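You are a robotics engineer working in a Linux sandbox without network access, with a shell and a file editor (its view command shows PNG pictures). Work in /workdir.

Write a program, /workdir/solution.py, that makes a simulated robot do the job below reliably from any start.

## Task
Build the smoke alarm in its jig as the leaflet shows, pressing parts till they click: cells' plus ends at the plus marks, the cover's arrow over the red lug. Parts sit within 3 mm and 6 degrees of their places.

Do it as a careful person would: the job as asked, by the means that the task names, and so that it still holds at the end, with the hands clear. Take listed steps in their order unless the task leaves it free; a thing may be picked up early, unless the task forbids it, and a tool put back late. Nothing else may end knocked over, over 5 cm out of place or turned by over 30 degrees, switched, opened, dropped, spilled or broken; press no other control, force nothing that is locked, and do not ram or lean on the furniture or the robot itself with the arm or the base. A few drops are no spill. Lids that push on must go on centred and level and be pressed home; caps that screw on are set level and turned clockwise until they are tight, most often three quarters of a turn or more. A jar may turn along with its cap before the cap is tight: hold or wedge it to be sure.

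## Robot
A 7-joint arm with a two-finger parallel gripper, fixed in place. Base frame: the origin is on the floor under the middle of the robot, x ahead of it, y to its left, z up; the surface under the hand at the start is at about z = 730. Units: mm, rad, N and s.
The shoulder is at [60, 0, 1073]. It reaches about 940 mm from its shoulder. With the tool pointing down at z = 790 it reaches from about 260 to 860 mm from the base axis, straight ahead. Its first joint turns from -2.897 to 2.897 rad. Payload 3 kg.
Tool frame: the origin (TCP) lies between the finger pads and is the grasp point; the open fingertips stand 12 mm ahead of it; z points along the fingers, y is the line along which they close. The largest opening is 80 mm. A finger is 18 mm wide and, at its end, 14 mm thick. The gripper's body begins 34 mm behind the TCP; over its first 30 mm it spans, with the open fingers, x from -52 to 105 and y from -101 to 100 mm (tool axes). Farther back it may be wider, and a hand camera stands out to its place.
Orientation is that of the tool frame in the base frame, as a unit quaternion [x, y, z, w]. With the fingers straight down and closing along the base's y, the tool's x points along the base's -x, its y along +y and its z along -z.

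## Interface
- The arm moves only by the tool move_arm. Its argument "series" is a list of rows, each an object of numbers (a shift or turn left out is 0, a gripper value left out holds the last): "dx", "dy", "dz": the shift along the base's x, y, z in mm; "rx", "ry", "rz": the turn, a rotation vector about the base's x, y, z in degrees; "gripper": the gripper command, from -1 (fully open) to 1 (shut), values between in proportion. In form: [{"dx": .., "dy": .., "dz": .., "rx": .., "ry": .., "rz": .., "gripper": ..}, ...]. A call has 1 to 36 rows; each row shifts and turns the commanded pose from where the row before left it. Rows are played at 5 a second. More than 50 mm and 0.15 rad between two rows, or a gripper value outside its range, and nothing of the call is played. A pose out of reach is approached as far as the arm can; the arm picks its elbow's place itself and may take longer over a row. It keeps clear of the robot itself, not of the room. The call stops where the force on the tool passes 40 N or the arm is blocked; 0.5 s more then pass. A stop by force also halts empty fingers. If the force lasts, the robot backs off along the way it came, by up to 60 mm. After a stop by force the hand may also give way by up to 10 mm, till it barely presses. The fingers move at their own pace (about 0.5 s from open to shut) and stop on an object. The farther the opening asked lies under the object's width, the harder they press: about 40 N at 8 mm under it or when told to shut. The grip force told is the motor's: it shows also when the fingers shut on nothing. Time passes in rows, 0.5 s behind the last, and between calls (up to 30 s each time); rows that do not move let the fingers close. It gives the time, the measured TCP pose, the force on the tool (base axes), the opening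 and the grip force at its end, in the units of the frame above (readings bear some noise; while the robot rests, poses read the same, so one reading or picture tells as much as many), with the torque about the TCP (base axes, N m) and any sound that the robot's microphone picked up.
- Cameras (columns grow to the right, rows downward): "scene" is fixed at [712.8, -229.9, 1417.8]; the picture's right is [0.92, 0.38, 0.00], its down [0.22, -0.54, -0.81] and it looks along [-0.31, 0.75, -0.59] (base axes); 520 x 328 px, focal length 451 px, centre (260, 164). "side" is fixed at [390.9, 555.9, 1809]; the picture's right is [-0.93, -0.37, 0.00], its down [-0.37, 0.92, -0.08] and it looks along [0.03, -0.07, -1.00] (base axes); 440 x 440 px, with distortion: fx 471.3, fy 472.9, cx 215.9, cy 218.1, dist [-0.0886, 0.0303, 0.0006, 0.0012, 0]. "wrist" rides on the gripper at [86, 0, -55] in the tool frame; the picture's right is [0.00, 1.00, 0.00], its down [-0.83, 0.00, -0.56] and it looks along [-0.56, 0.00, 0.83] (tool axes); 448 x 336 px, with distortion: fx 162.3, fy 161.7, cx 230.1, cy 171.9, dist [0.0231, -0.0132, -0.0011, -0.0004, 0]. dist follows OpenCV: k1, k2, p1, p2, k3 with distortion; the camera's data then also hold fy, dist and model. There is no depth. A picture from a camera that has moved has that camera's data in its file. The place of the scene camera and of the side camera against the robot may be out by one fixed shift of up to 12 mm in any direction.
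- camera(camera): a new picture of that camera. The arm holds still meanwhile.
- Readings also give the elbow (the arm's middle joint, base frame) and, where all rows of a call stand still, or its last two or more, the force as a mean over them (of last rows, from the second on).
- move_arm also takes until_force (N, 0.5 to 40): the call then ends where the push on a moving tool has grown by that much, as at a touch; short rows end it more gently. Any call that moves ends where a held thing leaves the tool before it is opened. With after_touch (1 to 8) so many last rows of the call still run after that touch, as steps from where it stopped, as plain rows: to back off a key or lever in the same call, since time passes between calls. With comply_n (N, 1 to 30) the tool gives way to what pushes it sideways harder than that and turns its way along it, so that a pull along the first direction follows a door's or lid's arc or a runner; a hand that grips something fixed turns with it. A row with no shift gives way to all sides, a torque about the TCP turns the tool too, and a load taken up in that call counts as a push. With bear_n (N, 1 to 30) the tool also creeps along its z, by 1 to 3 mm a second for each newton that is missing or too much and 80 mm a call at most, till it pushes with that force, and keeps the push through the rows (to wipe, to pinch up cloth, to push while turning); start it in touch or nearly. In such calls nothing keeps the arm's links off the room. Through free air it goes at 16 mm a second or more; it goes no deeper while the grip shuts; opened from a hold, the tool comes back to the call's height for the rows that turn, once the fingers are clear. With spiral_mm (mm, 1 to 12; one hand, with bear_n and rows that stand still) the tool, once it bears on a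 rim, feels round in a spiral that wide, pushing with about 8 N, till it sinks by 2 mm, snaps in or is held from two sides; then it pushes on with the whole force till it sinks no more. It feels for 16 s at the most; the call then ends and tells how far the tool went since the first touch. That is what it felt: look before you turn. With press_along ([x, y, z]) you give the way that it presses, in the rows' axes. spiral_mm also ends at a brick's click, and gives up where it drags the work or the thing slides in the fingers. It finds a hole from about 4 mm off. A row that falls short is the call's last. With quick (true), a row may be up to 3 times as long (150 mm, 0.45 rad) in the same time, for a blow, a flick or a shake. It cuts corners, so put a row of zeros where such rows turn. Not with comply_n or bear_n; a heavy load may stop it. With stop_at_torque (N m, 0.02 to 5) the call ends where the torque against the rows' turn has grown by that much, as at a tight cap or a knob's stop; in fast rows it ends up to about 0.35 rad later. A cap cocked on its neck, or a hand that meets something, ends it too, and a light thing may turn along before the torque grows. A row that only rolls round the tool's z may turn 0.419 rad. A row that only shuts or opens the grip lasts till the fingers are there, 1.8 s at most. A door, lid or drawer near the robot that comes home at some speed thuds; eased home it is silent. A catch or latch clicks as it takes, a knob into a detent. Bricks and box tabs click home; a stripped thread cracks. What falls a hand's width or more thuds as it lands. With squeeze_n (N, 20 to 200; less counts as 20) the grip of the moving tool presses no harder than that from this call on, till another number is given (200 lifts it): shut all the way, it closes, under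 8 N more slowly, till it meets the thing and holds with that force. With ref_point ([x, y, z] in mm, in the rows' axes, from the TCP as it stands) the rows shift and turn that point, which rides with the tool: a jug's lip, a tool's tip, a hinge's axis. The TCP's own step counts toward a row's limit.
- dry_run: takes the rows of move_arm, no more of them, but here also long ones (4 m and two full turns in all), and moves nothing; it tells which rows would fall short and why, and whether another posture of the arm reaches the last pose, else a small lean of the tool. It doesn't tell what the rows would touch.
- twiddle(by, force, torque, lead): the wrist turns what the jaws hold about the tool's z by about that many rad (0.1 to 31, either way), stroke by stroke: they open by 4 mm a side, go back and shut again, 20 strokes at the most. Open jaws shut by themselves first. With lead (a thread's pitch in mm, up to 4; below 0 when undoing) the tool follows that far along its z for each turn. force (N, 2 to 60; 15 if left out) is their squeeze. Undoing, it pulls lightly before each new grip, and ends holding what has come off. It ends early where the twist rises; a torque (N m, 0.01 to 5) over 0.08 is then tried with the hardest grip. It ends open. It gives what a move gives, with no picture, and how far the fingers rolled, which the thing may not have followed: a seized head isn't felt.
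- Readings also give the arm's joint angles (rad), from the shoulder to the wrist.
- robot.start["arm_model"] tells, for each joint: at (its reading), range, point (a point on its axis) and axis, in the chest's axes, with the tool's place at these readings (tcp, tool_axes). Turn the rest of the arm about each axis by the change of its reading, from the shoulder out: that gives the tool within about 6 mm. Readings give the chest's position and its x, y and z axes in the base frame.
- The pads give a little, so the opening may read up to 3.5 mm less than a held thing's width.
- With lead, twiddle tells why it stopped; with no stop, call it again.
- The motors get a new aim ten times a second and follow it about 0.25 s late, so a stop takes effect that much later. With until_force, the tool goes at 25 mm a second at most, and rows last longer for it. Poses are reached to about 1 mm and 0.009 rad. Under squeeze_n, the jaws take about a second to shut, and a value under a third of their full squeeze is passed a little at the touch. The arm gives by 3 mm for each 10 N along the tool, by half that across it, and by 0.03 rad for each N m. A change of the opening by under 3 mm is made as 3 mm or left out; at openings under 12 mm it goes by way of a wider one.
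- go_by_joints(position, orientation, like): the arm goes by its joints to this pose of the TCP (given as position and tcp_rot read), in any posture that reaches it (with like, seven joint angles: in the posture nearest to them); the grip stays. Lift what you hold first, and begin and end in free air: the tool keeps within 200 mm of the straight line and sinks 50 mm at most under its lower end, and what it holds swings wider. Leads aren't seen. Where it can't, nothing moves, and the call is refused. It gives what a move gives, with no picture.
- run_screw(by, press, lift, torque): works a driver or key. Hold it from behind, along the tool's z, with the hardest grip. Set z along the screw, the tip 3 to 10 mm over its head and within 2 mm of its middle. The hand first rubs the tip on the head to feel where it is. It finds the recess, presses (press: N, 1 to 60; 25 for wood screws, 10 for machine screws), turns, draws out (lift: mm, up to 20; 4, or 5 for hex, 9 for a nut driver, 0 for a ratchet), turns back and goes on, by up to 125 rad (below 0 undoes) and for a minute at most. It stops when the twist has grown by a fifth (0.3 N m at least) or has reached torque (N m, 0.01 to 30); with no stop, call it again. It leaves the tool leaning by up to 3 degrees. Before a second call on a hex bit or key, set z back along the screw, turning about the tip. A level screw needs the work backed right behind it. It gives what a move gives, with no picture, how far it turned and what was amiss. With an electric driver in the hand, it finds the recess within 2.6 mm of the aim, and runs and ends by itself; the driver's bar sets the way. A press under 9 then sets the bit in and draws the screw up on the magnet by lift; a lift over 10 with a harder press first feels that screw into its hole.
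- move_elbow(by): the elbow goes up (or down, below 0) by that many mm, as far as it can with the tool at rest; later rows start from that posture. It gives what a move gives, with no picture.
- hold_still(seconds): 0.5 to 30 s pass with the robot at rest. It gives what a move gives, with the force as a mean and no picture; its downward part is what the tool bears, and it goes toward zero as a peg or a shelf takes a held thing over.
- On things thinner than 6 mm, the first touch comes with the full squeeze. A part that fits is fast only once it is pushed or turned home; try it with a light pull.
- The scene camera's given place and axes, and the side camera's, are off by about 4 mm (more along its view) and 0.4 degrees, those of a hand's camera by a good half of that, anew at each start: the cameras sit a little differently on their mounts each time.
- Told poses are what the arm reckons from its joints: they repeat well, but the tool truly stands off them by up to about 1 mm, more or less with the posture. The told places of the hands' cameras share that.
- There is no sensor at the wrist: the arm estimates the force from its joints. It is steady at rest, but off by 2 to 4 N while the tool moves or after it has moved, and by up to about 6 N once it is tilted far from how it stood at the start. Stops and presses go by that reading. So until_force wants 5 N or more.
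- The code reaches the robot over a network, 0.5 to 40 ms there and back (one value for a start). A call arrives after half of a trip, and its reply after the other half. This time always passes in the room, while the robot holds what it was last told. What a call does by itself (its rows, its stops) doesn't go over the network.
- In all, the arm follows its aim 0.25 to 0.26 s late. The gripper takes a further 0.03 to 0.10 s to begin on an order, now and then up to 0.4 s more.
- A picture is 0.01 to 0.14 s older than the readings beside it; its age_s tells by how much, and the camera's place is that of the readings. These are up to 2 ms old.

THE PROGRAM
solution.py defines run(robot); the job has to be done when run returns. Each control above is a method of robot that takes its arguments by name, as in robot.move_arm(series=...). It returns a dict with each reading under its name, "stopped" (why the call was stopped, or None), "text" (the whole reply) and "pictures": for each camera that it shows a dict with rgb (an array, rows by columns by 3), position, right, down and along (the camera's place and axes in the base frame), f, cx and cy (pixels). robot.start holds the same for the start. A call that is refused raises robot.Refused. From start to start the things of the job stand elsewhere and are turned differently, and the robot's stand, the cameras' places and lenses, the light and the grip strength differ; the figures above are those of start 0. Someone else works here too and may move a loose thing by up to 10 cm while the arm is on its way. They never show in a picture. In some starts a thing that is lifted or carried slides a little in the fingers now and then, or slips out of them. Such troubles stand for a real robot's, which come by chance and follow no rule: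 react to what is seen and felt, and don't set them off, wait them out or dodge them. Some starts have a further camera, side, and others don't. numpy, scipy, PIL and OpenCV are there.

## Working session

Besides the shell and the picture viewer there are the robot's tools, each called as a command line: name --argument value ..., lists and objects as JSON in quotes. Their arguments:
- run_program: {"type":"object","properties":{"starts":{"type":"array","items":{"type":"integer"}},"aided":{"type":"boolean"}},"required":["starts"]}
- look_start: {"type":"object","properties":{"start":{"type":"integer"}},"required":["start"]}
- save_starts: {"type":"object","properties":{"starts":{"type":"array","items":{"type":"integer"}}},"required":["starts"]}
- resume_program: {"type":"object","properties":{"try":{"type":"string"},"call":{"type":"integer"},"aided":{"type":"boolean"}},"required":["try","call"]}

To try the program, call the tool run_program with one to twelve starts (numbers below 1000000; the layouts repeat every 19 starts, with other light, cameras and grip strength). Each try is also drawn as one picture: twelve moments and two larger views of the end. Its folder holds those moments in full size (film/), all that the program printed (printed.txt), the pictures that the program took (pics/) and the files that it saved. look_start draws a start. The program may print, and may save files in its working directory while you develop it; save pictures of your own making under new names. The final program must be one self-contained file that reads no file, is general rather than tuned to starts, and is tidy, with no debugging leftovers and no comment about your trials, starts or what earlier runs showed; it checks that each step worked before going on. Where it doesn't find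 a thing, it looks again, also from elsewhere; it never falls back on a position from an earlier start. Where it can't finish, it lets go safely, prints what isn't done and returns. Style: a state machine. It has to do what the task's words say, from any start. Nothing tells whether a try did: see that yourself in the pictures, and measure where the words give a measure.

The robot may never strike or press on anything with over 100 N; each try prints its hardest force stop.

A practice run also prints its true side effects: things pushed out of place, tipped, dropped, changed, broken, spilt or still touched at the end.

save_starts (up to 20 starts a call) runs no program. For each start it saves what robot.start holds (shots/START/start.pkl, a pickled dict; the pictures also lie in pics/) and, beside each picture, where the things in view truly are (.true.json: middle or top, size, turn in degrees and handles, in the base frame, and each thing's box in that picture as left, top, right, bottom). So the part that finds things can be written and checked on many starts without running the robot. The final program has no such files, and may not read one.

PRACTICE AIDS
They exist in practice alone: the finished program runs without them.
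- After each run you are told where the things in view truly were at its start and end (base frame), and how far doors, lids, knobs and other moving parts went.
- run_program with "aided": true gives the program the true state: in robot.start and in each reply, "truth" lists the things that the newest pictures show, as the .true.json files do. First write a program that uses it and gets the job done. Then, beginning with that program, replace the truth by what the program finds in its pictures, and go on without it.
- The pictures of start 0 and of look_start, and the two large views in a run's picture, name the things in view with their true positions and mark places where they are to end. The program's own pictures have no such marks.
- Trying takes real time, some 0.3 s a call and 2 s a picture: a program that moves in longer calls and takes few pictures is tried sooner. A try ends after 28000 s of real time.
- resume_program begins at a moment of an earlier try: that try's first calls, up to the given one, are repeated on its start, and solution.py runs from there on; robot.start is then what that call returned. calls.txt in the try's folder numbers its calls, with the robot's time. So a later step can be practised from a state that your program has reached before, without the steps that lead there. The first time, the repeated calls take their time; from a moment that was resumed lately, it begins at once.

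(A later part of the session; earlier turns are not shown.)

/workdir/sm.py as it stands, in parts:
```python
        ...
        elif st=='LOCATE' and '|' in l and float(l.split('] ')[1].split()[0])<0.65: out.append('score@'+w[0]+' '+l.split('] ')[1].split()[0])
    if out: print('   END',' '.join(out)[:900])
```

run_program --starts '[43,44,45,46,47,48,49,50]' --aided true

```text
start 43: the program ran to its end; ended at 725 s after 536 calls; force stops 0; side effects: none; picture: runs/028_start43/film.png
truly, at the start (base frame, mm): alarm shell middle [320.0, 691.0, 738.0], turned 26.0 degrees; green circuit board middle [467.0, 608.0, 745.0], turned -167.0 degrees; insect screen middle [483.0, 342.0, 743.0], turned 93.0 degrees; black sensor chamber middle [361.0, 377.0, 735.0], turned -24.0 degrees; orange emitter middle [307.0, 485.0, 734.0], turned -44.0 degrees; purple receiver middle [643.0, 180.0, 734.0], turned 29.0 degrees; brass horn middle [346.0, 527.0, 738.0], turned 25.0 degrees; blue radio module middle [161.0, 621.0, 736.0], turned 167.0 degrees; red light pipe middle [613.0, 238.0, 736.0], turned -90.0 degrees; grey chamber lid middle [544.0, 290.0, 736.0], turned -163.0 degrees; purple cell middle [126.0, 567.0, 737.0], turned 106.0 degrees; purple cell middle [197.0, 524.0, 743.0], turned 45.0 degrees; alarm cover middle [667.0, 359.0, 752.0], turned -128.0 degrees; teal test button middle [378.0, 300.0, 736.0], turned 109.0 degrees; yellow dust cap middle [564.0, 100.0, 744.0], turned 84.0 degrees; blue plug middle [687.0, 66.0, 737.0], turned 45.0 degrees
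truly, at the end (base frame, mm): alarm shell middle [478.0, 491.0, 748.0], turned -45.0 degrees; green circuit board middle [482.0, 495.0, 757.0], turned -45.0 degrees; insect screen middle [483.0, 342.0, 743.0], turned 93.0 degrees; black sensor chamber middle [482.0, 495.0, 755.0], turned -45.0 degrees; orange emitter middle [477.0, 500.0, 761.0], turned -45.0 degrees; purple receiver middle [488.0, 489.0, 761.0], turned 136.0 degrees; brass horn middle [346.0, 527.0, 738.0], turned 25.0 degrees; blue radio module middle [161.0, 621.0, 736.0], turned 167.0 degrees; red light pipe middle [439.0, 509.0, 761.0], turned 16.0 degrees; grey chamber lid middle [544.0, 290.0, 736.0], turned -163.0 degrees; purple cell middle [126.0, 567.0, 737.0], turned 106.0 degrees; purple cell middle [197.0, 524.0, 743.0], turned 45.0 degrees; alarm cover middle [667.0, 359.0, 752.0], turned -128.0 degrees; teal test button middle [378.0, 300.0, 736.0], turned 109.0 degrees; yellow dust cap middle [564.0, 100.0, 744.0], turned 84.0 degrees
left 9

start 44: the program ran to its end; ended at 674 s after 506 calls; force stops 0; side effects: none; picture: runs/028_start44/film.png
truly, at the start (base frame, mm): alarm shell middle [590.0, 278.0, 738.0], turned -85.0 degrees; green circuit board middle [446.0, 120.0, 739.0], turned 12.0 degrees; insect screen middle [646.0, 130.0, 743.0], turned -18.0 degrees; black sensor chamber middle [399.0, 199.0, 735.0], turned 178.0 degrees; orange emitter middle [434.0, 20.0, 734.0], turned 110.0 degrees; purple receiver middle [356.0, -153.0, 734.0], turned -97.0 degrees; brass horn middle [343.0, 122.0, 738.0], turned -16.0 degrees; blue radio module middle [655.0, -54.0, 736.0], turned 13.0 degrees; red light pipe middle [463.0, -91.0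, 736.0], turned -108.0 degrees; grey chamber lid middle [373.0, -22.0, 736.0], turned 65.0 degrees; purple cell middle [371.0, 336.0, 737.0], turned 80.0 degrees; purple cell middle [445.0, 250.0, 740.0], turned -89.0 degrees; alarm cover middle [539.0, -233.0, 752.0], turned 33.0 degrees; teal test button middle [504.0, -105.0, 736.0], turned -160.0 degrees; yellow dust cap middle [376.0, -330.0, 744.0], turned -172.0 degrees; leaflet middle [789.0, 10.0, 863.0], turned -90.0 degrees
truly, at the end (base frame, mm): alarm shell middle [535.0, 9.0, 748.0], turned -90.0 degrees; green circuit board middle [540.0, 9.0, 757.0], turned -90.0 degrees; insect screen middle [646.0, 130.0, 743.0], turned -18.0 degrees; black sensor chamber middle [540.0, 9.0, 755.0], turned -89.0 degrees; orange emitter middle [540.0, 17.0, 761.0], turned 90.0 degrees; purple receiver middle [540.0, 1.0, 761.0], turned -88.0 degrees; brass horn middle [343.0, 122.0, 738.0], turned -16.0 degrees; blue radio module middle [603.0, -107.0, 736.0], turned 20.0 degrees; red light pipe middle [520.0, 49.0, 761.0], turned -11.0 degrees; grey chamber lid middle [373.0, -22.0, 736.0], turned 65.0 degrees; purple cell middle [371.0, 336.0, 737.0], turned 80.0 degrees; purple cell middle [445.0, 250.0, 740.0], turned -89.0 degrees; alarm cover middle [539.0, -233.0, 752.0], turned 33.0 degrees; teal test button middle [504.0, -105.0, 736.0], turned -160.0 degrees; yellow dust cap middle [376.0, -330.0, 744.0], turned -172.0 degrees; leaflet middle [789.0, 10.0, 863.0], turned -90.0 degrees
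left 9

start 45: the program ran to its end; ended at 446 s after 336 calls; force stops 1, the hardest at 40 N; side effects: none; picture: runs/028_start45/film.png
truly, at the start (base frame, mm): alarm shell middle [375.0, 735.0, 738.0], turned -45.0 degrees; green circuit board middle [387.0, 530.0, 739.0], turned -66.0 degrees; insect screen middle [617.0, 181.0, 743.0], turned 64.0 degrees; black sensor chamber middle [403.0, 380.0, 735.0], turned -135.0 degrees; orange emitter middle [466.0, 641.0, 734.0], turned 175.0 degrees; purple receiver middle [521.0, 351.0, 734.0], turned -64.0 degrees; brass horn middle [202.0, 623.0, 739.0], turned -145.0 degrees; blue radio module middle [491.0, 685.0, 736.0], turned -96.0 degrees; red light pipe middle [321.0, 644.0, 736.0], turned -103.0 degrees; grey chamber lid middle [649.0, 526.0, 736.0], turned -72.0 degrees; purple cell middle [275.0, 589.0, 737.0], turned 138.0 degrees; purple cell middle [263.0, 504.0, 737.0], turned -63.0 degrees; alarm cover middle [675.0, 356.0, 752.0], turned -54.0 degrees; teal test button middle [552.0, 253.0, 736.0], turned -122.0 degrees; yellow dust cap middle [798.0, 230.0, 744.0], turned -70.0 degrees; blue plug middle [723.0, 102.0, 737.0], turned 45.0 degrees
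truly, at the end (base frame, mm): alarm shell middle [512.0, 526.0, 748.0], turned -45.0 degrees; green circuit board middle [515.0, 528.0, 757.0], turned -45.0 degrees; insect screen middle [617.0, 181.0, 743.0], turned 64.0 degrees; black sensor chamber middle [515.0, 528.0, 755.0], turned -45.0 degrees; orange emitter middle [510.0, 534.0, 761.0], turned 135.0 degrees; purple receiver middle [521.0, 523.0, 761.0], turned -44.0 degrees; brass horn middle [202.0, 623.0, 739.0], turned -145.0 degrees; blue radio module middle [491.0, 685.0, 736.0], turned -96.0 degrees; red light pipe middle [323.0, 643.0, 736.0], turned -13.0 degrees; grey chamber lid middle [649.0, 526.0, 736.0], turned -72.0 degrees; purple cell middle [275.0, 589.0, 737.0], turned 138.0 degrees; purple cell middle [263.0, 504.0, 737.0], turned -63.0 degrees; alarm cover middle [675.0, 356.0, 752.0], turned -54.0 degrees; teal test button middle [552.0, 253.0, 736.0], turned -122.0 degrees; yellow dust cap middle [798.0, 230.0, 744.0], turned -70.0 degrees; leaflet middle [671.0, 714.0, 863.0], turned -45.0 degrees
left 10

start 46: the program ran to its end; ended at 590 s after 440 calls; force stops 1, the hardest at 40 N; side effects: none; picture: runs/028_start46/film.png
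truly, at the start (base frame, mm): alarm shell middle [341.0, 554.0, 738.0], turned -47.0 degrees; green circuit board middle [309.0, 324.0, 745.0], turned -13.0 degrees; insect screen middle [448.0, 58.0, 743.0], turned 78.0 degrees; black sensor chamber middle [343.0, 363.0, 735.0], turned -93.0 degrees; orange emitter middle [372.0, 262.0, 734.0], turned -46.0 degrees; purple receiver middle [464.0, 184.0, 734.0], turned -59.0 degrees; brass horn middle [512.0, 165.0, 738.0], turned 16.0 degrees; blue radio module middle [406.0, 217.0, 736.0], turned -92.0 degrees; red light pipe middle [429.0, 492.0, 736.0], turned -22.0 degrees; grey chamber lid middle [548.0, 91.0, 736.0], turned 10.0 degrees; purple cell middle [167.0, 524.0, 737.0], turned 2.0 degrees; purple cell middle [275.0, 500.0, 737.0], turned 98.0 degrees; alarm cover middle [689.0, 216.0, 752.0], turned -45.0 degrees; teal test button middle [450.0, 242.0, 736.0], turned -180.0 degrees; yellow dust cap middle [661.0, 36.0, 744.0], turned -81.0 degrees; leaflet middle [640.0, 536.0, 863.0], turned -47.0 degrees
truly, at the end (base frame, mm): alarm shell middle [476.0, 349.0, 748.0], turned -45.0 degrees; green circuit board middle [479.0, 352.0, 757.0], turned -45.0 degrees; insect screen middle [448.0, 58.0, 743.0], turned 78.0 degrees; black sensor chamber middle [479.0, 352.0, 755.0], turned -47.0 degrees; orange emitter middle [474.0, 358.0, 761.0], turned -46.0 degrees; purple receiver middle [485.0, 346.0, 761.0], turned -46.0 degrees; brass horn middle [512.0, 165.0, 738.0], turned 16.0 degrees; blue radio module middle [406.0, 217.0, 736.0], turned -92.0 degrees; red light pipe middle [430.0, 494.0, 736.0], turned 68.0 degrees; grey chamber lid middle [548.0, 91.0, 736.0], turned 10.0 degrees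; purple cell middle [167.0, 524.0, 737.0], turned 2.0 degrees; purple cell middle [275.0, 500.0, 737.0], turned 98.0 degrees; alarm cover middle [689.0, 216.0, 752.0], turned -45.0 degrees; teal test button middle [450.0, 242.0, 736.0], turned -180.0 degrees; yellow dust cap middle [661.0, 36.0, 744.0], turned -81.0 degrees; leaflet middle [640.0, 536.0, 863.0], turned -47.0 degrees
left 10

start 47: the program ran to its end; ended at 1070 s after 820 calls; force stops 0; side effects: none; picture: runs/028_start47/film.png
truly, at the start (base frame, mm): alarm shell middle [178.0, 675.0, 738.0], turned 119.0 degrees; green circuit board middle [26.0, 581.0, 739.0], turned -130.0 degrees; insect screen middle [492.0, 135.0, 743.0], turned -149.0 degrees; black sensor chamber middle [225.0, 464.0, 735.0], turned 59.0 degrees; orange emitter middle [239.0, 524.0, 734.0], turned 89.0 degrees; purple receiver middle [259.0, 408.0, 734.0], turned 53.0 degrees; brass horn middle [364.0, 263.0, 738.0], turned -167.0 degrees; blue radio module middle [332.0, 606.0, 736.0], turned -134.0 degrees; red light pipe middle [386.0, 315.0, 736.0], turned 40.0 degrees; grey chamber lid middle [629.0, 205.0, 736.0], turned -111.0 degrees; purple cell middle [57.0, 523.0, 743.0], turned 45.0 degrees; purple cell middle [280.0, 583.0, 737.0], turned -96.0 degrees; alarm cover middle [539.0, 302.0, 752.0], turned 135.0 degrees; teal test button middle [243.0, 362.0, 736.0], turned -104.0 degrees; yellow dust cap middle [407.0, 169.0, 744.0], turned -43.0 degrees; leaflet middle [528.0, 625.0, 863.0], turned -47.0 degrees
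truly, at the end (base frame, mm): alarm shell middle [372.0, 455.0, 748.0], turned -45.0 degrees; green circuit board middle [376.0, 459.0, 757.0], turned -45.0 degrees; insect screen middle [492.0, 135.0, 743.0], turned -149.0 degrees; black sensor chamber middle [376.0, 459.0, 755.0], turned -45.0 degrees; orange emitter middle [371.0, 464.0, 761.0], turned -45.0 degrees; purple receiver middle [382.0, 453.0, 761.0], turned -45.0 degrees; brass horn middle [364.0, 263.0, 738.0], turned -167.0 degrees; blue radio module middle [234.0, 437.0, 740.0], turned -157.0 degrees; red light pipe middle [333.0, 473.0, 761.0], turned -136.0 degrees; grey chamber lid middle [629.0, 205.0, 736.0], turned -111.0 degrees; purple cell middle [57.0, 523.0, 743.0], turned 45.0 degrees; purple cell middle [280.0, 583.0, 737.0], turned -96.0 degrees; alarm cover middle [539.0, 302.0, 752.0], turned 135.0 degrees; teal test button middle [243.0, 362.0, 736.0], turned -104.0 degrees; yellow dust cap middle [407.0, 169.0, 744.0], turned -43.0 degrees; leaflet middle [528.0, 625.0, 863.0], turned -47.0 degrees
left 9

start 48: the program ran to its end; ended at 1282 s after 1062 calls; force stops 0; side effects: none; picture: runs/028_start48/film.png
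truly, at the start (base frame, mm): alarm shell middle [315.0, 628.0, 738.0], turned -132.0 degrees; green circuit board middle [202.0, 562.0, 750.0], turned -45.0 degrees; insect screen middle [428.0, 314.0, 743.0], turned -137.0 degrees; black sensor chamber middle [69.0, 564.0, 735.0], turned 71.0 degrees; orange emitter middle [454.0, 224.0, 734.0], turned -3.0 degrees; purple receiver middle [332.0, 354.0, 734.0], turned 161.0 degrees; brass horn middle [124.0, 614.0, 738.0], turned -94.0 degrees; blue radio module middle [277.0, 377.0, 736.0], turned 93.0 degrees; red light pipe middle [191.0, 470.0, 736.0], turned 104.0 degrees; grey chamber lid middle [371.0, 268.0, 736.0], turned 74.0 degrees; purple cell middle [138.0, 528.0, 745.0], turned 12.0 degrees; purple cell middle [271.0, 445.0, 737.0], turned -106.0 degrees; alarm cover middle [594.0, 320.0, 752.0], turned -47.0 degrees; teal test button middle [494.0, 139.0, 736.0], turned -102.0 degrees; yellow dust cap middle [588.0, 108.0, 744.0], turned -83.0 degrees; leaflet middle [629.0, 624.0, 863.0], turned -47.0 degrees
truly, at the end (base frame, mm): alarm shell middle [443.0, 455.0, 748.0], turned -46.0 degrees; green circuit board middle [446.0, 459.0, 757.0], turned -46.0 degrees; insect screen middle [446.0, 459.0, 763.0], turned -129.0 degrees; black sensor chamber middle [446.0, 459.0, 755.0], turned -46.0 degrees; orange emitter middle [440.0, 465.0, 761.0], turned -47.0 degrees; brass horn middle [419.0, 493.0, 758.0], turned -133.0 degrees; blue radio module middle [469.0, 419.0, 760.0], turned 135.0 degrees; red light pipe middle [403.0, 473.0, 761.0], turned 31.0 degrees; purple cell middle [480.0, 492.0, 750.0], turned -46.0 degrees; purple cell middle [413.0, 426.0, 750.0], turned -45.0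 degrees; alarm cover middle [446.0, 459.0, 769.0], turned -45.0 degrees; teal test button middle [465.0, 412.0, 783.0], turned -66.0 degrees; yellow dust cap middle [446.0, 459.0, 791.0], turned -53.0 degrees; leaflet middle [629.0, 624.0, 863.0], turned -47.0 degrees
left 0

start 49: the program ran to its end; ended at 549 s after 367 calls; force stops 0; side effects: none; picture: runs/028_start49/film.png
truly, at the start (base frame, mm): alarm shell middle [310.0, 713.0, 738.0], turned -42.0 degrees; green circuit board middle [226.0, 513.0, 747.0], turned 50.0 degrees; insect screen middle [639.0, 182.0, 743.0], turned -163.0 degrees; black sensor chamber middle [181.0, 654.0, 735.0], turned -41.0 degrees; orange emitter middle [617.0, 296.0, 734.0], turned -108.0 degrees; purple receiver middle [532.0, 600.0, 734.0], turned 160.0 degrees; brass horn middle [395.0, 620.0, 738.0], turned -159.0 degrees; blue radio module middle [321.0, 484.0, 736.0], turned 58.0 degrees; red light pipe middle [292.0, 437.0, 736.0], turned 101.0 degrees; grey chamber lid middle [503.0, 324.0, 736.0], turned 62.0 degrees; purple cell middle [137.0, 609.0, 737.0], turned 18.0 degrees; purple cell middle [168.0, 562.0, 744.0], turned -130.0 degrees; alarm cover middle [710.0, 351.0, 752.0], turned -43.0 degrees; teal test button middle [424.0, 295.0, 736.0], turned 107.0 degrees; yellow dust cap middle [625.0, 458.0, 744.0], turned 170.0 degrees
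truly, at the end (base frame, mm): alarm shell middle [477.0, 491.0, 748.0], turned -45.0 degrees; green circuit board middle [480.0, 495.0, 757.0], turned -45.0 degrees; insect screen middle [639.0, 182.0, 743.0], turned -163.0 degrees; black sensor chamber middle [181.0, 654.0, 735.0], turned -41.0 degrees; orange emitter middle [617.0, 296.0, 734.0], turned -108.0 degrees; purple receiver middle [532.0, 600.0, 734.0], turned 160.0 degrees; brass horn middle [395.0, 620.0, 738.0], turned -159.0 degrees; blue radio module middle [321.0, 484.0, 736.0], turned 58.0 degrees; red light pipe middle [292.0, 437.0, 736.0], turned 101.0 degrees; grey chamber lid middle [503.0, 324.0, 736.0], turned 62.0 degrees; purple cell middle [137.0, 609.0, 737.0], turned 18.0 degrees; purple cell middle [168.0, 562.0, 744.0], turned -130.0 degrees; alarm cover middle [710.0, 351.0, 752.0], turned -43.0 degrees; teal test button middle [424.0, 295.0, 736.0], turned 107.0 degrees; yellow dust cap middle [625.0, 458.0, 744.0], turned 170.0 degrees
left 13

start 50: the program ran to its end; ended at 1030 s after 824 calls; force stops 0; side effects: none; picture: runs/028_start50/film.png
truly, at the start (base frame, mm): alarm shell middle [265.0, 719.0, 738.0], turned -42.0 degrees; green circuit board middle [218.0, 563.0, 748.0], turned 151.0 degrees; insect screen middle [411.0, 232.0, 743.0], turned 25.0 degrees; black sensor chamber middle [313.0, 423.0, 735.0], turned 1.0 degrees; orange emitter middle [561.0, 510.0, 734.0], turned 68.0 degrees; purple receiver middle [350.0, 373.0, 734.0], turned -135.0 degrees; brass horn middle [205.0, 411.0, 738.0], turned -60.0 degrees; blue radio module middle [343.0, 320.0, 736.0], turned 140.0 degrees; red light pipe middle [253.0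, 349.0, 736.0], turned -36.0 degrees; grey chamber lid middle [402.0, 342.0, 736.0], turned -103.0 degrees; purple cell middle [87.0, 612.0, 737.0], turned -39.0 degrees; purple cell middle [137.0, 483.0, 737.0], turned 70.0 degrees; alarm cover middle [595.0, 377.0, 752.0], turned 135.0 degrees; teal test button middle [259.0, 456.0, 736.0], turned -58.0 degrees; yellow dust cap middle [525.0, 199.0, 744.0], turned -94.0 degrees
truly, at the end (base frame, mm): alarm shell middle [406.0, 492.0, 748.0], turned -44.0 degrees; green circuit board middle [409.0, 496.0, 757.0], turned -44.0 degrees; insect screen middle [409.0, 497.0, 763.0], turned 59.0 degrees; black sensor chamber middle [409.0, 496.0, 755.0], turned -44.0 degrees; orange emitter middle [403.0, 502.0, 761.0], turned 136.0 degrees; purple receiver middle [415.0, 491.0, 761.0], turned 137.0 degrees; brass horn middle [381.0, 529.0, 758.0], turned -90.0 degrees; blue radio module middle [433.0, 457.0, 760.0], turned 135.0 degrees; red light pipe middle [366.0, 510.0, 761.0], turned 79.0 degrees; grey chamber lid middle [409.0, 497.0, 779.0], turned -90.0 degrees; purple cell middle [442.0, 529.0, 750.0], turned -45.0 degrees; purple cell middle [136.0, 482.0, 737.0], turned 70.0 degrees; alarm cover middle [595.0, 377.0, 752.0], turned 135.0 degrees; teal test button middle [259.0, 456.0, 736.0], turned -58.0 degrees; yellow dust cap middle [525.0, 199.0, 744.0], turned -94.0 degrees
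left 4
```

```bash
cd /workdir; python3 sm.py 028
```

```text
== 028_start43
   shell 71 survey@19
   chamber 166 survey@104 hops2
   emitter 327 <<emitter: it has moved>> recover@174 survey@177 park@207 park@231 park@257 park@279
   receiver 408 park@344 park@369
   pipe 500 park@426
   END park@517 <<radio: no free place on the table>> recover@517 park@518 <<radio: no free place on the table>> recover@518 park@519 <<radio: no free place on the table>> recover@519 park@520 <<radio: no free place on the table>> recover@520 park@521 <<radio: no free place on the table>> recover@521 park@522 <<radio: no free place on the table>> recover@522 park@523 <<radio: no free place on the table>> recover@523 park@524 <<radio: no free place on the table>> recover@524 park@525 <<radio: no free place on the table>> recover@525 park@526 <<radio: no free place on the table>> recover@526 park@527 <<radio: no free place on the table>> recover@527 park@528 <<radio: no free place on the table>> recover@528 park@529 <<radio: no free place on the table>> recover@529 park@530 <<radio: no free place on the table>> recover@530 park@531 <<radio: no free place on the table>>
== 028_start44
   shell 139 survey@19 <<shell: it is not in its seat>> <<shell: it is not in its seat>> hand@121 0.68 [2.4, -0.6, -1.8, -1.4, 0.5, -1.8]
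   board 191 survey@139
   chamber 249 survey@195
   emitter 326 park@262 park@283
   receiver 386 park@340
   pipe 450 park@403 hops1
   END park@467 park@488 <<radio: no free place on the table>> recover@488 park@489 <<radio: no free place on the table>> recover@489 park@490 <<radio: no free place on the table>> recover@490 park@491 <<radio: no free place on the table>> recover@491 park@492 <<radio: no free place on the table>> recover@492 park@493 <<radio: no free place on the table>> recover@493 park@494 <<radio: no free place on the table>> recover@494 park@495 <<radio: no free place on the table>> recover@495 park@496 <<radio: no free place on the table>> recover@496 park@497 <<radio: no free place on the table>> recover@497 park@498 <<radio: no free place on the table>> recover@498 park@499 <<radio: no free place on the table>> recover@499 park@500 <<radio: no free place on the table>> recover@500 park@501 <<radio: no free place on the table>>
== 028_start45
   shell 71 survey@19
   emitter 228 park@163 park@184 STOP@211 stopped in row 2: F passed its limit press@215
   receiver 300 park@240 park@262
   END park@317 <<pipe: no free place on the table>> recover@317 park@318 <<pipe: no free place on the table>> recover@318 park@319 <<pipe: no free place on the table>> recover@319 park@320 <<pipe: no free place on the table>> recover@320 park@321 <<pipe: no free place on the table>> recover@321 park@322 <<pipe: no free place on the table>> recover@322 park@323 <<pipe: no free place on the table>> recover@323 park@324 <<pipe: no free place on the table>> recover@324 park@325 <<pipe: no free place on the table>> recover@325 park@326 <<pipe: no free place on the table>> recover@326 park@327 <<pipe: no free place on the table>> recover@327 park@328 <<pipe: no free place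 on the table>> recover@328 park@329 <<pipe: no free place on the table>> recover@329 park@330 <<pipe: no free place on the table>> recover@330 park@331 <<pipe: no free place on the table>>
== 028_start46
   shell 70 survey@19Traceback (most recent call last):
  File "/workdir/sm.py", line 28, in <module>
    elif st=='LOCATE' and '|' in l and float(l.split('] ')[1].split()[0])<0.65: out.append('score@'+w[0]+' '+l.split('] ')[1].split()[0])
                                             ~~~~~~~~~~~~~~~~~~~~~~~~^^^
IndexError: list index out of range
```

```bash
cd /workdir; sed -i "s/elif st=='LOCATE' and '|' in l and/elif st=='LOCATE' and k[0]=='[' and/; s/if out: print('   END',' '.join(out)\[:900\])/if out: print('   END',' '.join(out)[:520])/" sm.py; python3 sm.py 028_start4[6-9]; python3 sm.py 028_start50; awk '$1>=300 && $1<=318' runs/028_start45/log.txt | cut -c1-140 | grep -v refit;  awk '$1>=500 && $1<=517' runs/028_start43/log.txt | cut -c1-140 | grep -v refit
```

```text
== 028_start46
   shell 70 survey@19
   board 169 <<board: it is not in its seat>> park@121
   chamber 234 survey@169 press@218
   emitter 319 park@251 park@273
   receiver 407 park@336 park@361
   END park@421 <<pipe: no free place on the table>> recover@421 park@422 <<pipe: no free place on the table>> recover@422 park@423 <<pipe: no free place on the table>> recover@423 park@424 <<pipe: no free place on the table>> recover@424 park@425 <<pipe: no free place on the table>> recover@425 park@426 <<pipe: no free place on the table>> recover@426 park@427 <<pipe: no free place on the table>> recover@427 park@428 <<pipe: no free place on the table>> recover@428 park@429 <<pipe: no free place on the table>> recover@42
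== 028_start47
   shell 114 survey@19 hops3 <<shell: it is not in its seat>>
   board 216 survey@114 hand@150 0.21 [0.3, 0.2, 0.5, -0.5, 1.5, -0.2] hops5 <<board: it is not in its seat>>
   chamber 271 survey@216
   emitter 453 park@286 STOP@287 stopped in row 6: the held thing left the tool; the commanded <<emitter: it slipped out of the fingers>> recover@287 survey@290 park@323 STOP@324 stopped in row 6: the held thing left the tool; the commanded <<emitter: it slipped out of the fingers>> recover@324 survey@327 park@360 park@385 park@411
   receiver 535 park@470 hand@472 0.95 [0.5, -0.1, -0.1, 0.1, 3.2, -0.1] park@494
   pipe 608 park@552
   END park@622 hand@624 0.76 [-0.1, 0.0, 2.0, -0.0, -1.1, 0.0] park@647 hand@671 0.06 [0.0, 0.0, 0.0, -0.0, 0.1, 0.0] <<radio: it does not go into its seat>> hops24 recover@767 park@768 <<radio: something lies where it was to go>> recover@771 park@772 <<radio: something lies where it was to go>> recover@775 park@776 <<radio: something lies where it was to go>> recover@780 park@781 <<radio: something lies where it was to go>> recover@784 park@785 <<radio: something lies where it was to go>> recover@788 park@789 <<radio: s
== 028_start48
   shell 70 survey@19 hops1
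   chamber 159 survey@103
   emitter 244 park@176 park@201
   receiver 423 park@261 park@286 park@309 park@330 park@355 hand@357 0.91 [0.4, -0.0, -0.2, 0.0, 2.7, 0.0] park@380
   pipe 516 park@440 park@465
   radio 581 park@533
   screen 791 <<screen: it does not go into its seat>> hops24 recover@732 park@733 hops2
   second cell 946 survey@880
   cap 1061 hops2
== 028_start49
   shell 103 survey@19 <<shell: it is not in its seat>> hand@85 0.76 [2.2, -0.6, -1.1, -0.9, 0.8, -1.6]
   board 154 survey@103 score@125 0.63
   END survey@154 search@174 <<chamber: the fingers met something on the way down>> recover@205 survey@208 search@228 <<chamber: the fingers met something on the way down>> recover@259 survey@262 search@282 <<chamber: the fingers met something on the way down>> recover@312 survey@315 search@335 <<chamber: the fingers met something on the way down>>
== 028_start50
   shell 69 survey@19
   chamber 153 survey@102
   emitter 240 park@170 park@195
   receiver 340 park@257 park@283 press@323
   pipe 407 park@357
   radio 502 park@421 park@446 press@485
   screen 710 <<screen: it does not go into its seat>> hops24 recover@650 park@651 hops2
   END park@805 <<second cell: no free place on the table>> recover@805 park@806 <<second cell: no free place on the table>> recover@806 park@807 <<second cell: no free place on the table>> recover@807 park@808 <<second cell: no free place on the table>> recover@808 park@809 <<second cell: no free place on the table>> recover@809 park@810 <<second cell: no free place on the table>> recover@810 park@811 <<second cell: no free place on the table>> recover@811 park@812 <<second cell: no free place on the table>> recover@812 
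300    verify receiver 0.74 [0.43 -0.01 0.97 | 0.2 -1.0 -0.1] truth d[ 0.8  1.3 -0.4] yaw -44.0 tilt 0 z[752.0, 771.0]
300 >> receiver: seated
300 LOCATE pipe t387 p73 q3 0.1
304    [322.11 653.69 734.76 | -103.1 90.0 0.0] 0.89 truth d[2.  0.9 1.2] yaw -103.0 tilt 90 z[730.0, 742.0]
304 CHOOSE pipe t393 p75 q3 0.6
304    lean 0 w 10.9
304 PICK pipe t393 p75 q3 0.6
312    moved False 0.93 0.93 truth d[2.  0.9 1.2] yaw -103.0 tilt 90 z[730.0, 742.0]
313    feel False z 742.2 dz -28.2 F [-1. -1. -1.]
316    hand 0.93 [-0.3 -0.  -0.5] [0.  0.3 0.3] w 10.7 truth d[1.7 0.5 0.7] yaw -100.0 tilt 90 z[730.0, 742.0]
317 PARK pipe t406 p77 q3 0.3
317 >> pipe: no free place on the table
317 RECOVER pipe t406 p77 q3 0.3
318 PARK pipe t408 p77 q3 0.3
318 >> pipe: no free place on the table
318 RECOVER pipe t408 p77 q3 0.3
500    verify pipe 0.90 [0.37 -0.38 0.68 | -120.0 -1.0 0.8] truth d[-0.2  0.3 -0. ] yaw 16.0 tilt 0 z[750.0, 772.0]
500 >> pipe: seated
500 LOCATE radio t664 p116 q3 -0.2
504    [151.37 622.62 736.20 | -11.9 90.0 0.0] 0.89 truth d[-0.1  1.  -0.2] yaw 167.0 tilt 90 z[730.0, 743.0]
504 CHOOSE radio t671 p118 q3 0.3
504    lean 0 w 22.6
504 PICK radio t671 p118 q3 0.3
512    moved False 0.65 0.92 truth d[-0.1  1.  -0.2] yaw 167.0 tilt 90 z[730.0, 743.0]
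513    feel False z 743.2 dz -40.2 F [ 0. -0. -2.]
516    hand 0.97 [-0.2 -0.1 -0.9] [-0.1  0.   0.3] w 22.2 truth d[ 0.2  1.  -0.1] yaw 126.0 tilt 90 z[730.0, 743.0]
517 PARK radio t684 p120 q3 0.5
517 >> radio: no free place on the table
517 RECOVER radio t684 p120 q3 0.5
```

```bash
cd /workdir; f(){ awk -v a=$2 -v b=$3 '$1>=a && $1<=b' runs/$1/log.txt | cut -c1-135 | grep -v "refit\|LOCATE\|CHOOSE\|PICK\|PARK\|INSERT\|VERIFY\|PRESS"; }; declare -f f > lg.sh; f 028_start48 244 405 | grep -v "moved\|feel"; echo; f 028_start44 36 139 | grep -v moved
```

```text
244    verify emitter 0.90 [0.29 -0.18 0.97 | 179.9 0.8 0.5] truth d[ 0.8  0.6 -1.4] yaw -46.0 tilt 0 z[752.0, 771.0]
244 >> emitter: seated
248    [323.06 356.56 734.27 | -19.4 90.0 0.0] 0.84 truth d[ 0.2  0.5 -0.3] yaw 161.0 tilt 90 z[730.0, 738.0]
248    lean 0 w 18.5
260    hand 0.70 [-0.2  0.3 -0.3] [-0.1 -0.1  0. ] w 17.8 truth d[ 0.1  0.4 -0.6] yaw -83.0 tilt 90 z[730.0, 738.0]
263    hand 0.88 [ 0.2  0.2 -0.4] [-0.5  0.9 -0.2] w 17.8 truth d[ 1.   0.6 -1.3] yaw 96.0 tilt 90 z[754.0, 762.0]
273    [304.88 326.98 734.27 | 23.2 90.0 0.0] 0.81 truth d[ 0.6  0.4 -0.3] yaw -156.0 tilt 90 z[730.0, 738.0]
273    lean 0 w 18.5
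285    hand 0.89 [-0.2  0.9 -0.5] [ 0.1  0.4 -0.3] w 17.8 truth d[ 1.   0.2 -0.7] yaw 41.0 tilt 90 z[730.0, 738.0]
288    hand 0.91 [ 0.2  0.1 -0.3] [-0.3  1.5  0.1] w 17.8 truth d[ 1.2  0.2 -0.4] yaw -66.0 tilt 90 z[753.0, 762.0]
298    [304.56 328.41 734.27 | 22.7 90.0 0.0] 0.83 truth d[ 0.9  1.  -0.3] yaw -157.0 tilt 90 z[730.0, 738.0]
298    lean 0 w 18.5
308    hand 0.94 [-0.3  0.8 -0.7] [ 0.   0.3 -0.1] w 17.8 truth d[ 0.4  0.3 -0.9] yaw 0.0 tilt 90 z[730.0, 738.0]
311    hand 0.93 [ 0.2  0.1 -0.3] [-0.3  1.   0. ] w 17.8 truth d[ 1.1  1.  -1.2] yaw -78.0 tilt 90 z[754.0, 762.0]
321    [304.20 329.31 734.27 | 22.6 90.0 0.0] 0.81 truth d[ 0.3  0.1 -0.3] yaw -157.0 tilt 90 z[730.0, 738.0]
321    lean 0 w 18.5
329    hand 0.94 [-0.1  0.9 -0.4] [ 0.1  0.3 -0.1] w 17.8 truth d[ 0.6  0.2 -0.7] yaw -60.0 tilt 90 z[730.0, 738.0]
332    hand 0.96 [ 0.2  0.  -0.2] [-0.1  1.1  0. ] w 17.8 truth d[ 1.1  0.3 -0.8] yaw -55.0 tilt 90 z[754.0, 762.0]
342    [304.86 328.16 734.27 | 23.0 90.0 0.0] 0.83 truth d[ 0.6  0.2 -0.3] yaw -157.0 tilt 90 z[730.0, 738.0]
342    lean 0 w 18.5
354    hand 0.91 [-0.3  1.  -0.6] [0.  0.5 0.1] w 17.8 truth d[ 0.3  0.2 -0.9] yaw -168.0 tilt 90 z[730.0, 738.0]
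357    hand 0.91 [ 0.4 -0.  -0.2] [0.  2.7 0. ] w 17.8 truth d[ 1.1  1.1 -1.2] yaw 142.0 tilt 90 z[754.0, 762.0]
367    [306.34 339.23 734.27 | -67.1 90.0 0.0] 0.83 truth d[ 1.1  0.3 -0.3] yaw 113.0 tilt 90 z[730.0, 738.0]
367    lean 50.0 w 11.6
379    hand 0.85 [-0.2  0.6 -0.3] [-0.1 -0.  -0. ] w 11.0 truth d[ 0.8  0.7 -0.6] yaw 9.0 tilt 90 z[730.0, 738.0]
382    hand 0.63 [-0.   0.1 -0. ] [-0.3 -0.  -0. ] w 11.0 truth d[ 0.2 -1.   0.2] yaw 82.0 tilt 7 z[755.0, 775.0]
392    [318.20 324.07 730.30 | 79.6 0.0 0.0] 0.84 truth d[ 0.8  0.9 -0.5] yaw 81.0 tilt 0 z[730.0, 749.0]
392    lean None w 11.6
404    hand 0.76 [-0.3  0.8 -0.7] [-0.1 -0.2  0.2] w 11.0 truth d[ 0.5  0.5 -0.3] yaw 80.0 tilt 0 z[730.0, 749.0]

43    [594.17 277.51 730.10 | -85.3 0.0 0.0] 0.94 truth d[1.2 0.5 0.4] yaw -85.0 tilt 0 z[730.0, 746.0]
43    lean None w 3.0
52    feel False z 748.9 dz 748.9 F [ 2.  0. -0.]
55    hand 0.34 [ 0.7 -0.4 -0.7] [-0.6  0.1 -0.6] w 3.1 truth d[-0.4 -0.9 -0.2] yaw -83.0 tilt 0 z[730.0, 747.0]
58    hand 0.51 [ 0.1  0.2 -0.8] [-0.6  0.3 -0. ] w 3.1 truth d[-1.3 -0.8  0.6] yaw -88.0 tilt 0 z[758.0, 775.0]
62    feel True z 759.4 dz 0.6 F [3. 0. 2.]
70    verify shell 0.92 [0.82 -1.93 3.54 | 1.8 -0.8 -1.9] truth d[ 1.5  0.4 -0.1] yaw -89.0 tilt 2 z[740.0, 762.0]
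70 >> shell: it is not in its seat
76    [537.42 8.15 742.88 | -88.4 -0.1 -1.4] 0.90 truth d[1.7 0.8 0.7] yaw -89.0 tilt 2 z[740.0, 762.0]
76    lean None w 3.0
85    feel False z 761.2 dz 2.4 F [2. 1. 1.]
88    hand 0.39 [ 0.5  0.7 -1.4] [-1.2  0.6 -0.3] w 2.8 truth d[-1.3 -2.   1.2] yaw -85.0 tilt 3 z[740.0, 766.0]
91    hand 0.51 [ 0.7  0.4 -1.7] [-1.3  1.4 -0.2] w 2.8 truth d[-1.8 -1.9  0.7] yaw -86.0 tilt 2 z[756.0, 777.0]
95    feel True z 760.6 dz 1.0 F [3. 2. 1.]
103    verify shell 0.84 [1.09 -1.68 3.07 | 2.1 -1.3 -2.6] truth d[ 1.2 -0.4  0.4] yaw -87.0 tilt 2 z[740.0, 762.0]
103 >> shell: it is not in its seat
109    [537.31 7.23 742.86 | -87.2 0.2 -1.3] 0.89 truth d[1.8 0.8 0.7] yaw -87.0 tilt 2 z[740.0, 762.0]
109    lean None w 3.0
118    feel False z 761.3 dz 1.7 F [2. 0. 0.]
121    hand 0.68 [ 2.4 -0.6 -1.8] [-1.4  0.5 -1.8] w 2.8 truth d[0.4 0.5 0.9] yaw -85.0 tilt 3 z[740.0, 766.0]
124    hand 0.91 [ 0.7 -0.2 -0.6] [-0.   0.7 -0.4] w 2.8 truth d[ 1.   0.9 -0. ] yaw -89.0 tilt 1 z[755.0, 775.0]
131    feel True z 759.8 dz 0.7 F [ 2. -0. -1.]
139    verify shell 0.90 [0.19 -0.47 0.19 | 1.0 -0.4 -0.1] truth d[0.3 0.9 0.3] yaw -90.0 tilt 0 z[740.0, 756.0]
139 >> shell: seated
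139 SURVEY board t186 p40 q3 -0.4
```

```bash
cd /workdir; for r in runs/02[678]_start*; do echo $r $(awk '/LOCATE shell/{f=1} /shell: seated/{exit} f' $r/log.txt | grep "truth" | grep -v "moved" | sed -E 's/^[0-9]+ +//; s/^\[.*\] ([0-9.]+) truth.*yaw ([-0-9.]+) tilt ([0-9]+).*/| L \2/; s/^hand ([0-9.]+) .*\] \[(.*)\] w .*yaw ([-0-9.]+) tilt ([0-9]+).*/h\1 \3 t\4/; s/^verify.*yaw ([-0-9.]+) tilt ([0-9]+).*/V \1 t\2/'); done | cut -c6-; . ./lg.sh; f 028_start46 70 169 | grep -v moved; f 028_start47 130 216 | grep -v moved
```

```text
026_start19 | L -50.0 h0.76 -49.0 t0 h0.79 -44.0 t1 V -44.0 t0
027_start39 | L -132.0 h0.83 -131.0 t0 h0.84 -44.0 t1 V -45.0 t0
027_start40 | L 54.0 | L 52.0 h0.68 50.0 t0 h0.79 -47.0 t0 V -48.0 t2
027_start41 | L -47.0 h0.83 -46.0 t0 h0.83 -45.0 t0 V -45.0 t0
027_start42 | L -38.0 h0.58 -39.0 t0 h0.62 133.0 t1 V 134.0 t2
028_start43 | L 26.0 h0.71 25.0 t0 h0.81 -45.0 t1 V -45.0 t0
028_start44 | L -85.0 h0.34 -83.0 t0 h0.51 -88.0 t0 V -89.0 t2 | L -89.0 h0.39 -85.0 t3 h0.51 -86.0 t2 V -87.0 t2 | L -87.0 h0.68 -85.0 t3 h0.91 -89.0 t1 V -90.0 t0
028_start45 | L -45.0 h0.76 -45.0 t0 h0.80 -45.0 t1 V -45.0 t0
028_start46 | L -47.0 h0.55 -45.0 t0 h0.71 -44.0 t0 V -45.0 t0
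028_start47 | L 119.0 h0.48 116.0 t0 h0.51 -49.0 t1 V -48.0 t2 | L -48.0 h0.92 -47.0 t2 h0.82 -46.0 t0 V -45.0 t0
028_start48 | L -132.0 h0.52 -134.0 t0 h0.53 -47.0 t1 V -46.0 t0
028_start49 | L -42.0 h0.38 -39.0 t0 h0.44 -42.0 t0 V -43.0 t2 | L -43.0 h0.76 -41.0 t3 h0.95 -44.0 t0 V -44.0 t0
028_start50 | L -42.0 h0.80 -41.0 t0 h0.77 -45.0 t1 V -45.0 t0
70    verify shell 0.94 [-0.00 -1.91 -0.27 | 2.0 -0.5 0.2] truth d[-2.9 -2.8  0.6] yaw -45.0 tilt 0 z[740.0, 756.0]
70 >> shell: seated
76    [308.66 324.95 735.76 | -12.6 -0.2 11.3] 0.73 truth d[ 0.4 -0.8  0.4] yaw -13.0 tilt 11 z[730.0, 760.0]
76    lean None w 12.6
85    feel False z 759.3 dz -0.6 F [ 2.  1. -1.]
88    hand 0.88 [ 0.5  0.8 -0.5] [-0.3 -0.1 -0.3] w 11.3 truth d[ 0.5 -1.2  0.1] yaw -12.0 tilt 11 z[730.0, 760.0]
91    hand 0.77 [-0.   0.  -0.1] [0.1 0.  0.1] w 11.3 truth d[ 0.7  0.3 -0.3] yaw -41.0 tilt 0 z[766.0, 786.0]
98    feel True z 769.3 dz 1.2 F [ 1. -1.  3.]
106    verify board 0.77 [0.88 -1.44 4.33 | 2.1 4.5 -3.2] truth d[0.9 0.9 5.2] yaw -42.0 tilt 6 z[746.0, 778.0]
106 >> board: it is not in its seat
112    [478.88 350.14 752.84 | -41.8 5.1 -4.5] 0.70 truth d[1.  0.9 5.9] yaw -42.0 tilt 6 z[746.0, 778.0]
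112    lean 30 w 12.6
117    feel False z 769.5 dz 1.4 F [-1. -1. -1.]
120    hand 0.77 [ 0.   0.4 -0.7] [-0.1 -0.4 -0.1] w 11.3 truth d[1.3 0.8 5.4] yaw -42.0 tilt 6 z[746.0, 778.0]
123    hand 0.96 [-0.  -0.1 -0.4] [ 0.3 -0.1  0.2] w 11.3 truth d[ 1.1  1.1 -1. ] yaw 10.0 tilt 2 z[751.0, 772.0]
124    feel False z 755.6 dz -12.5 F [-1.  0.  0.]
125    feel True z 753.6 dz -14.5 F [ 1. -0. -2.]
139    [535.99 225.81 730.20 | 9.8 -0.0 -0.0] 0.80 truth d[ 0.   0.2 -0.6] yaw 10.0 tilt 0 z[730.0, 749.0]
139    lean None w 12.6
148    feel False z 750.6 dz -17.5 F [ 0.  0. -2.]
151    hand 0.90 [ 0.2 -0.  -0.2] [-0.1 -0.1 -0.3] w 11.9 truth d[ 0.4  0.3 -0.7] yaw 10.0 tilt 0 z[730.0, 749.0]
154    hand 0.77 [-0.1  0.1  0. ] [ 0.1 -0.1  0.1] w 11.9 truth d[ 0.6 -0.1 -0.8] yaw -46.0 tilt 0 z[766.0, 785.0]
161    feel True z 768.4 dz 0.0 F [ 2. -0. -0.]
169    verify board 0.81 [-0.31 -0.06 -0.07 | -0.5 -0.4 0.3] truth d[ 0.9  0.1 -0.5] yaw -46.0 tilt 0 z[748.0, 767.0]
169 >> board: seated
169 SURVEY chamber t232 p48 q3 0.1
130     missing []
136    [25.59 580.83 730.00 | -129.7 0.0 0.0] 0.80 truth d[ 0.4  0.2 -0.4] yaw -130.0 tilt 0 z[730.0, 749.0]
136    lean None w 12.6
144    feel False z 750.4 dz -7.9 F [ 1. -1. -1.]
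147    hand 0.95 [-0.3 -0.5 -0.2] [-0.3  0.  -0.1] w 11.5 truth d[ 0.4 -1.3 -0.6] yaw -130.0 tilt 0 z[730.0, 749.0]
150    hand 0.21 [0.3 0.2 0.5] [-0.5  1.5 -0.2] w 11.5 truth d[ 1.1  1.1 -1.4] yaw -47.0 tilt 4 z[763.0, 786.0]
157    feel True z 776.4 dz 8.3 F [-2. -0. -2.]
161    feel True z 773.1 dz 5.0 F [ 0. -2.  0.]
163    feel True z 774.4 dz 6.3 F [-2. -1.  1.]
167    feel True z 773.4 dz 5.3 F [ 0. -1.  0.]
171    feel True z 773.6 dz 5.5 F [ 0. -2.  1.]
175    feel True z 770.0 dz 1.9 F [-1. -1.  3.]
183    verify board 0.47 [-1.65 2.23 2.56 | -3.1 0.7 -0.9] truth d[ 2.  -0.7  3. ] yaw -49.0 tilt 6 z[746.0, 778.0]
183 >> board: it is not in its seat
189    [375.67 463.95 753.16 | -48.7 4.5 -4.5] 0.70 truth d[ 1.2 -0.9  5.1] yaw -49.0 tilt 6 z[746.0, 778.0]
189    lean None w 12.6
198    feel False z 768.1 dz -0.0 F [-2. -0.  0.]
201    hand 0.62 [-0.1  0.5 -0.1] [-0.1  0.  -0.5] w 11.9 truth d[ 1.6 -0.2  4.9] yaw -48.0 tilt 7 z[746.0, 779.0]
204    hand 0.70 [ 0.  -0.2 -0.2] [ 0.6  0.2 -0.1] w 11.9 truth d[ 0.6 -0.1 -0.9] yaw -45.0 tilt 1 z[765.0, 785.0]
208    feel True z 768.4 dz 0.6 F [-2. -0.  1.]
216    verify board 0.80 [0.19 0.72 0.46 | 2.3 -0.2 -0.2] truth d[ 0.2 -0.5 -0.8] yaw -44.0 tilt 0 z[748.0, 767.0]
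216 >> board: seated
216 SURVEY chamber t302 p56 q3 -0.4
```

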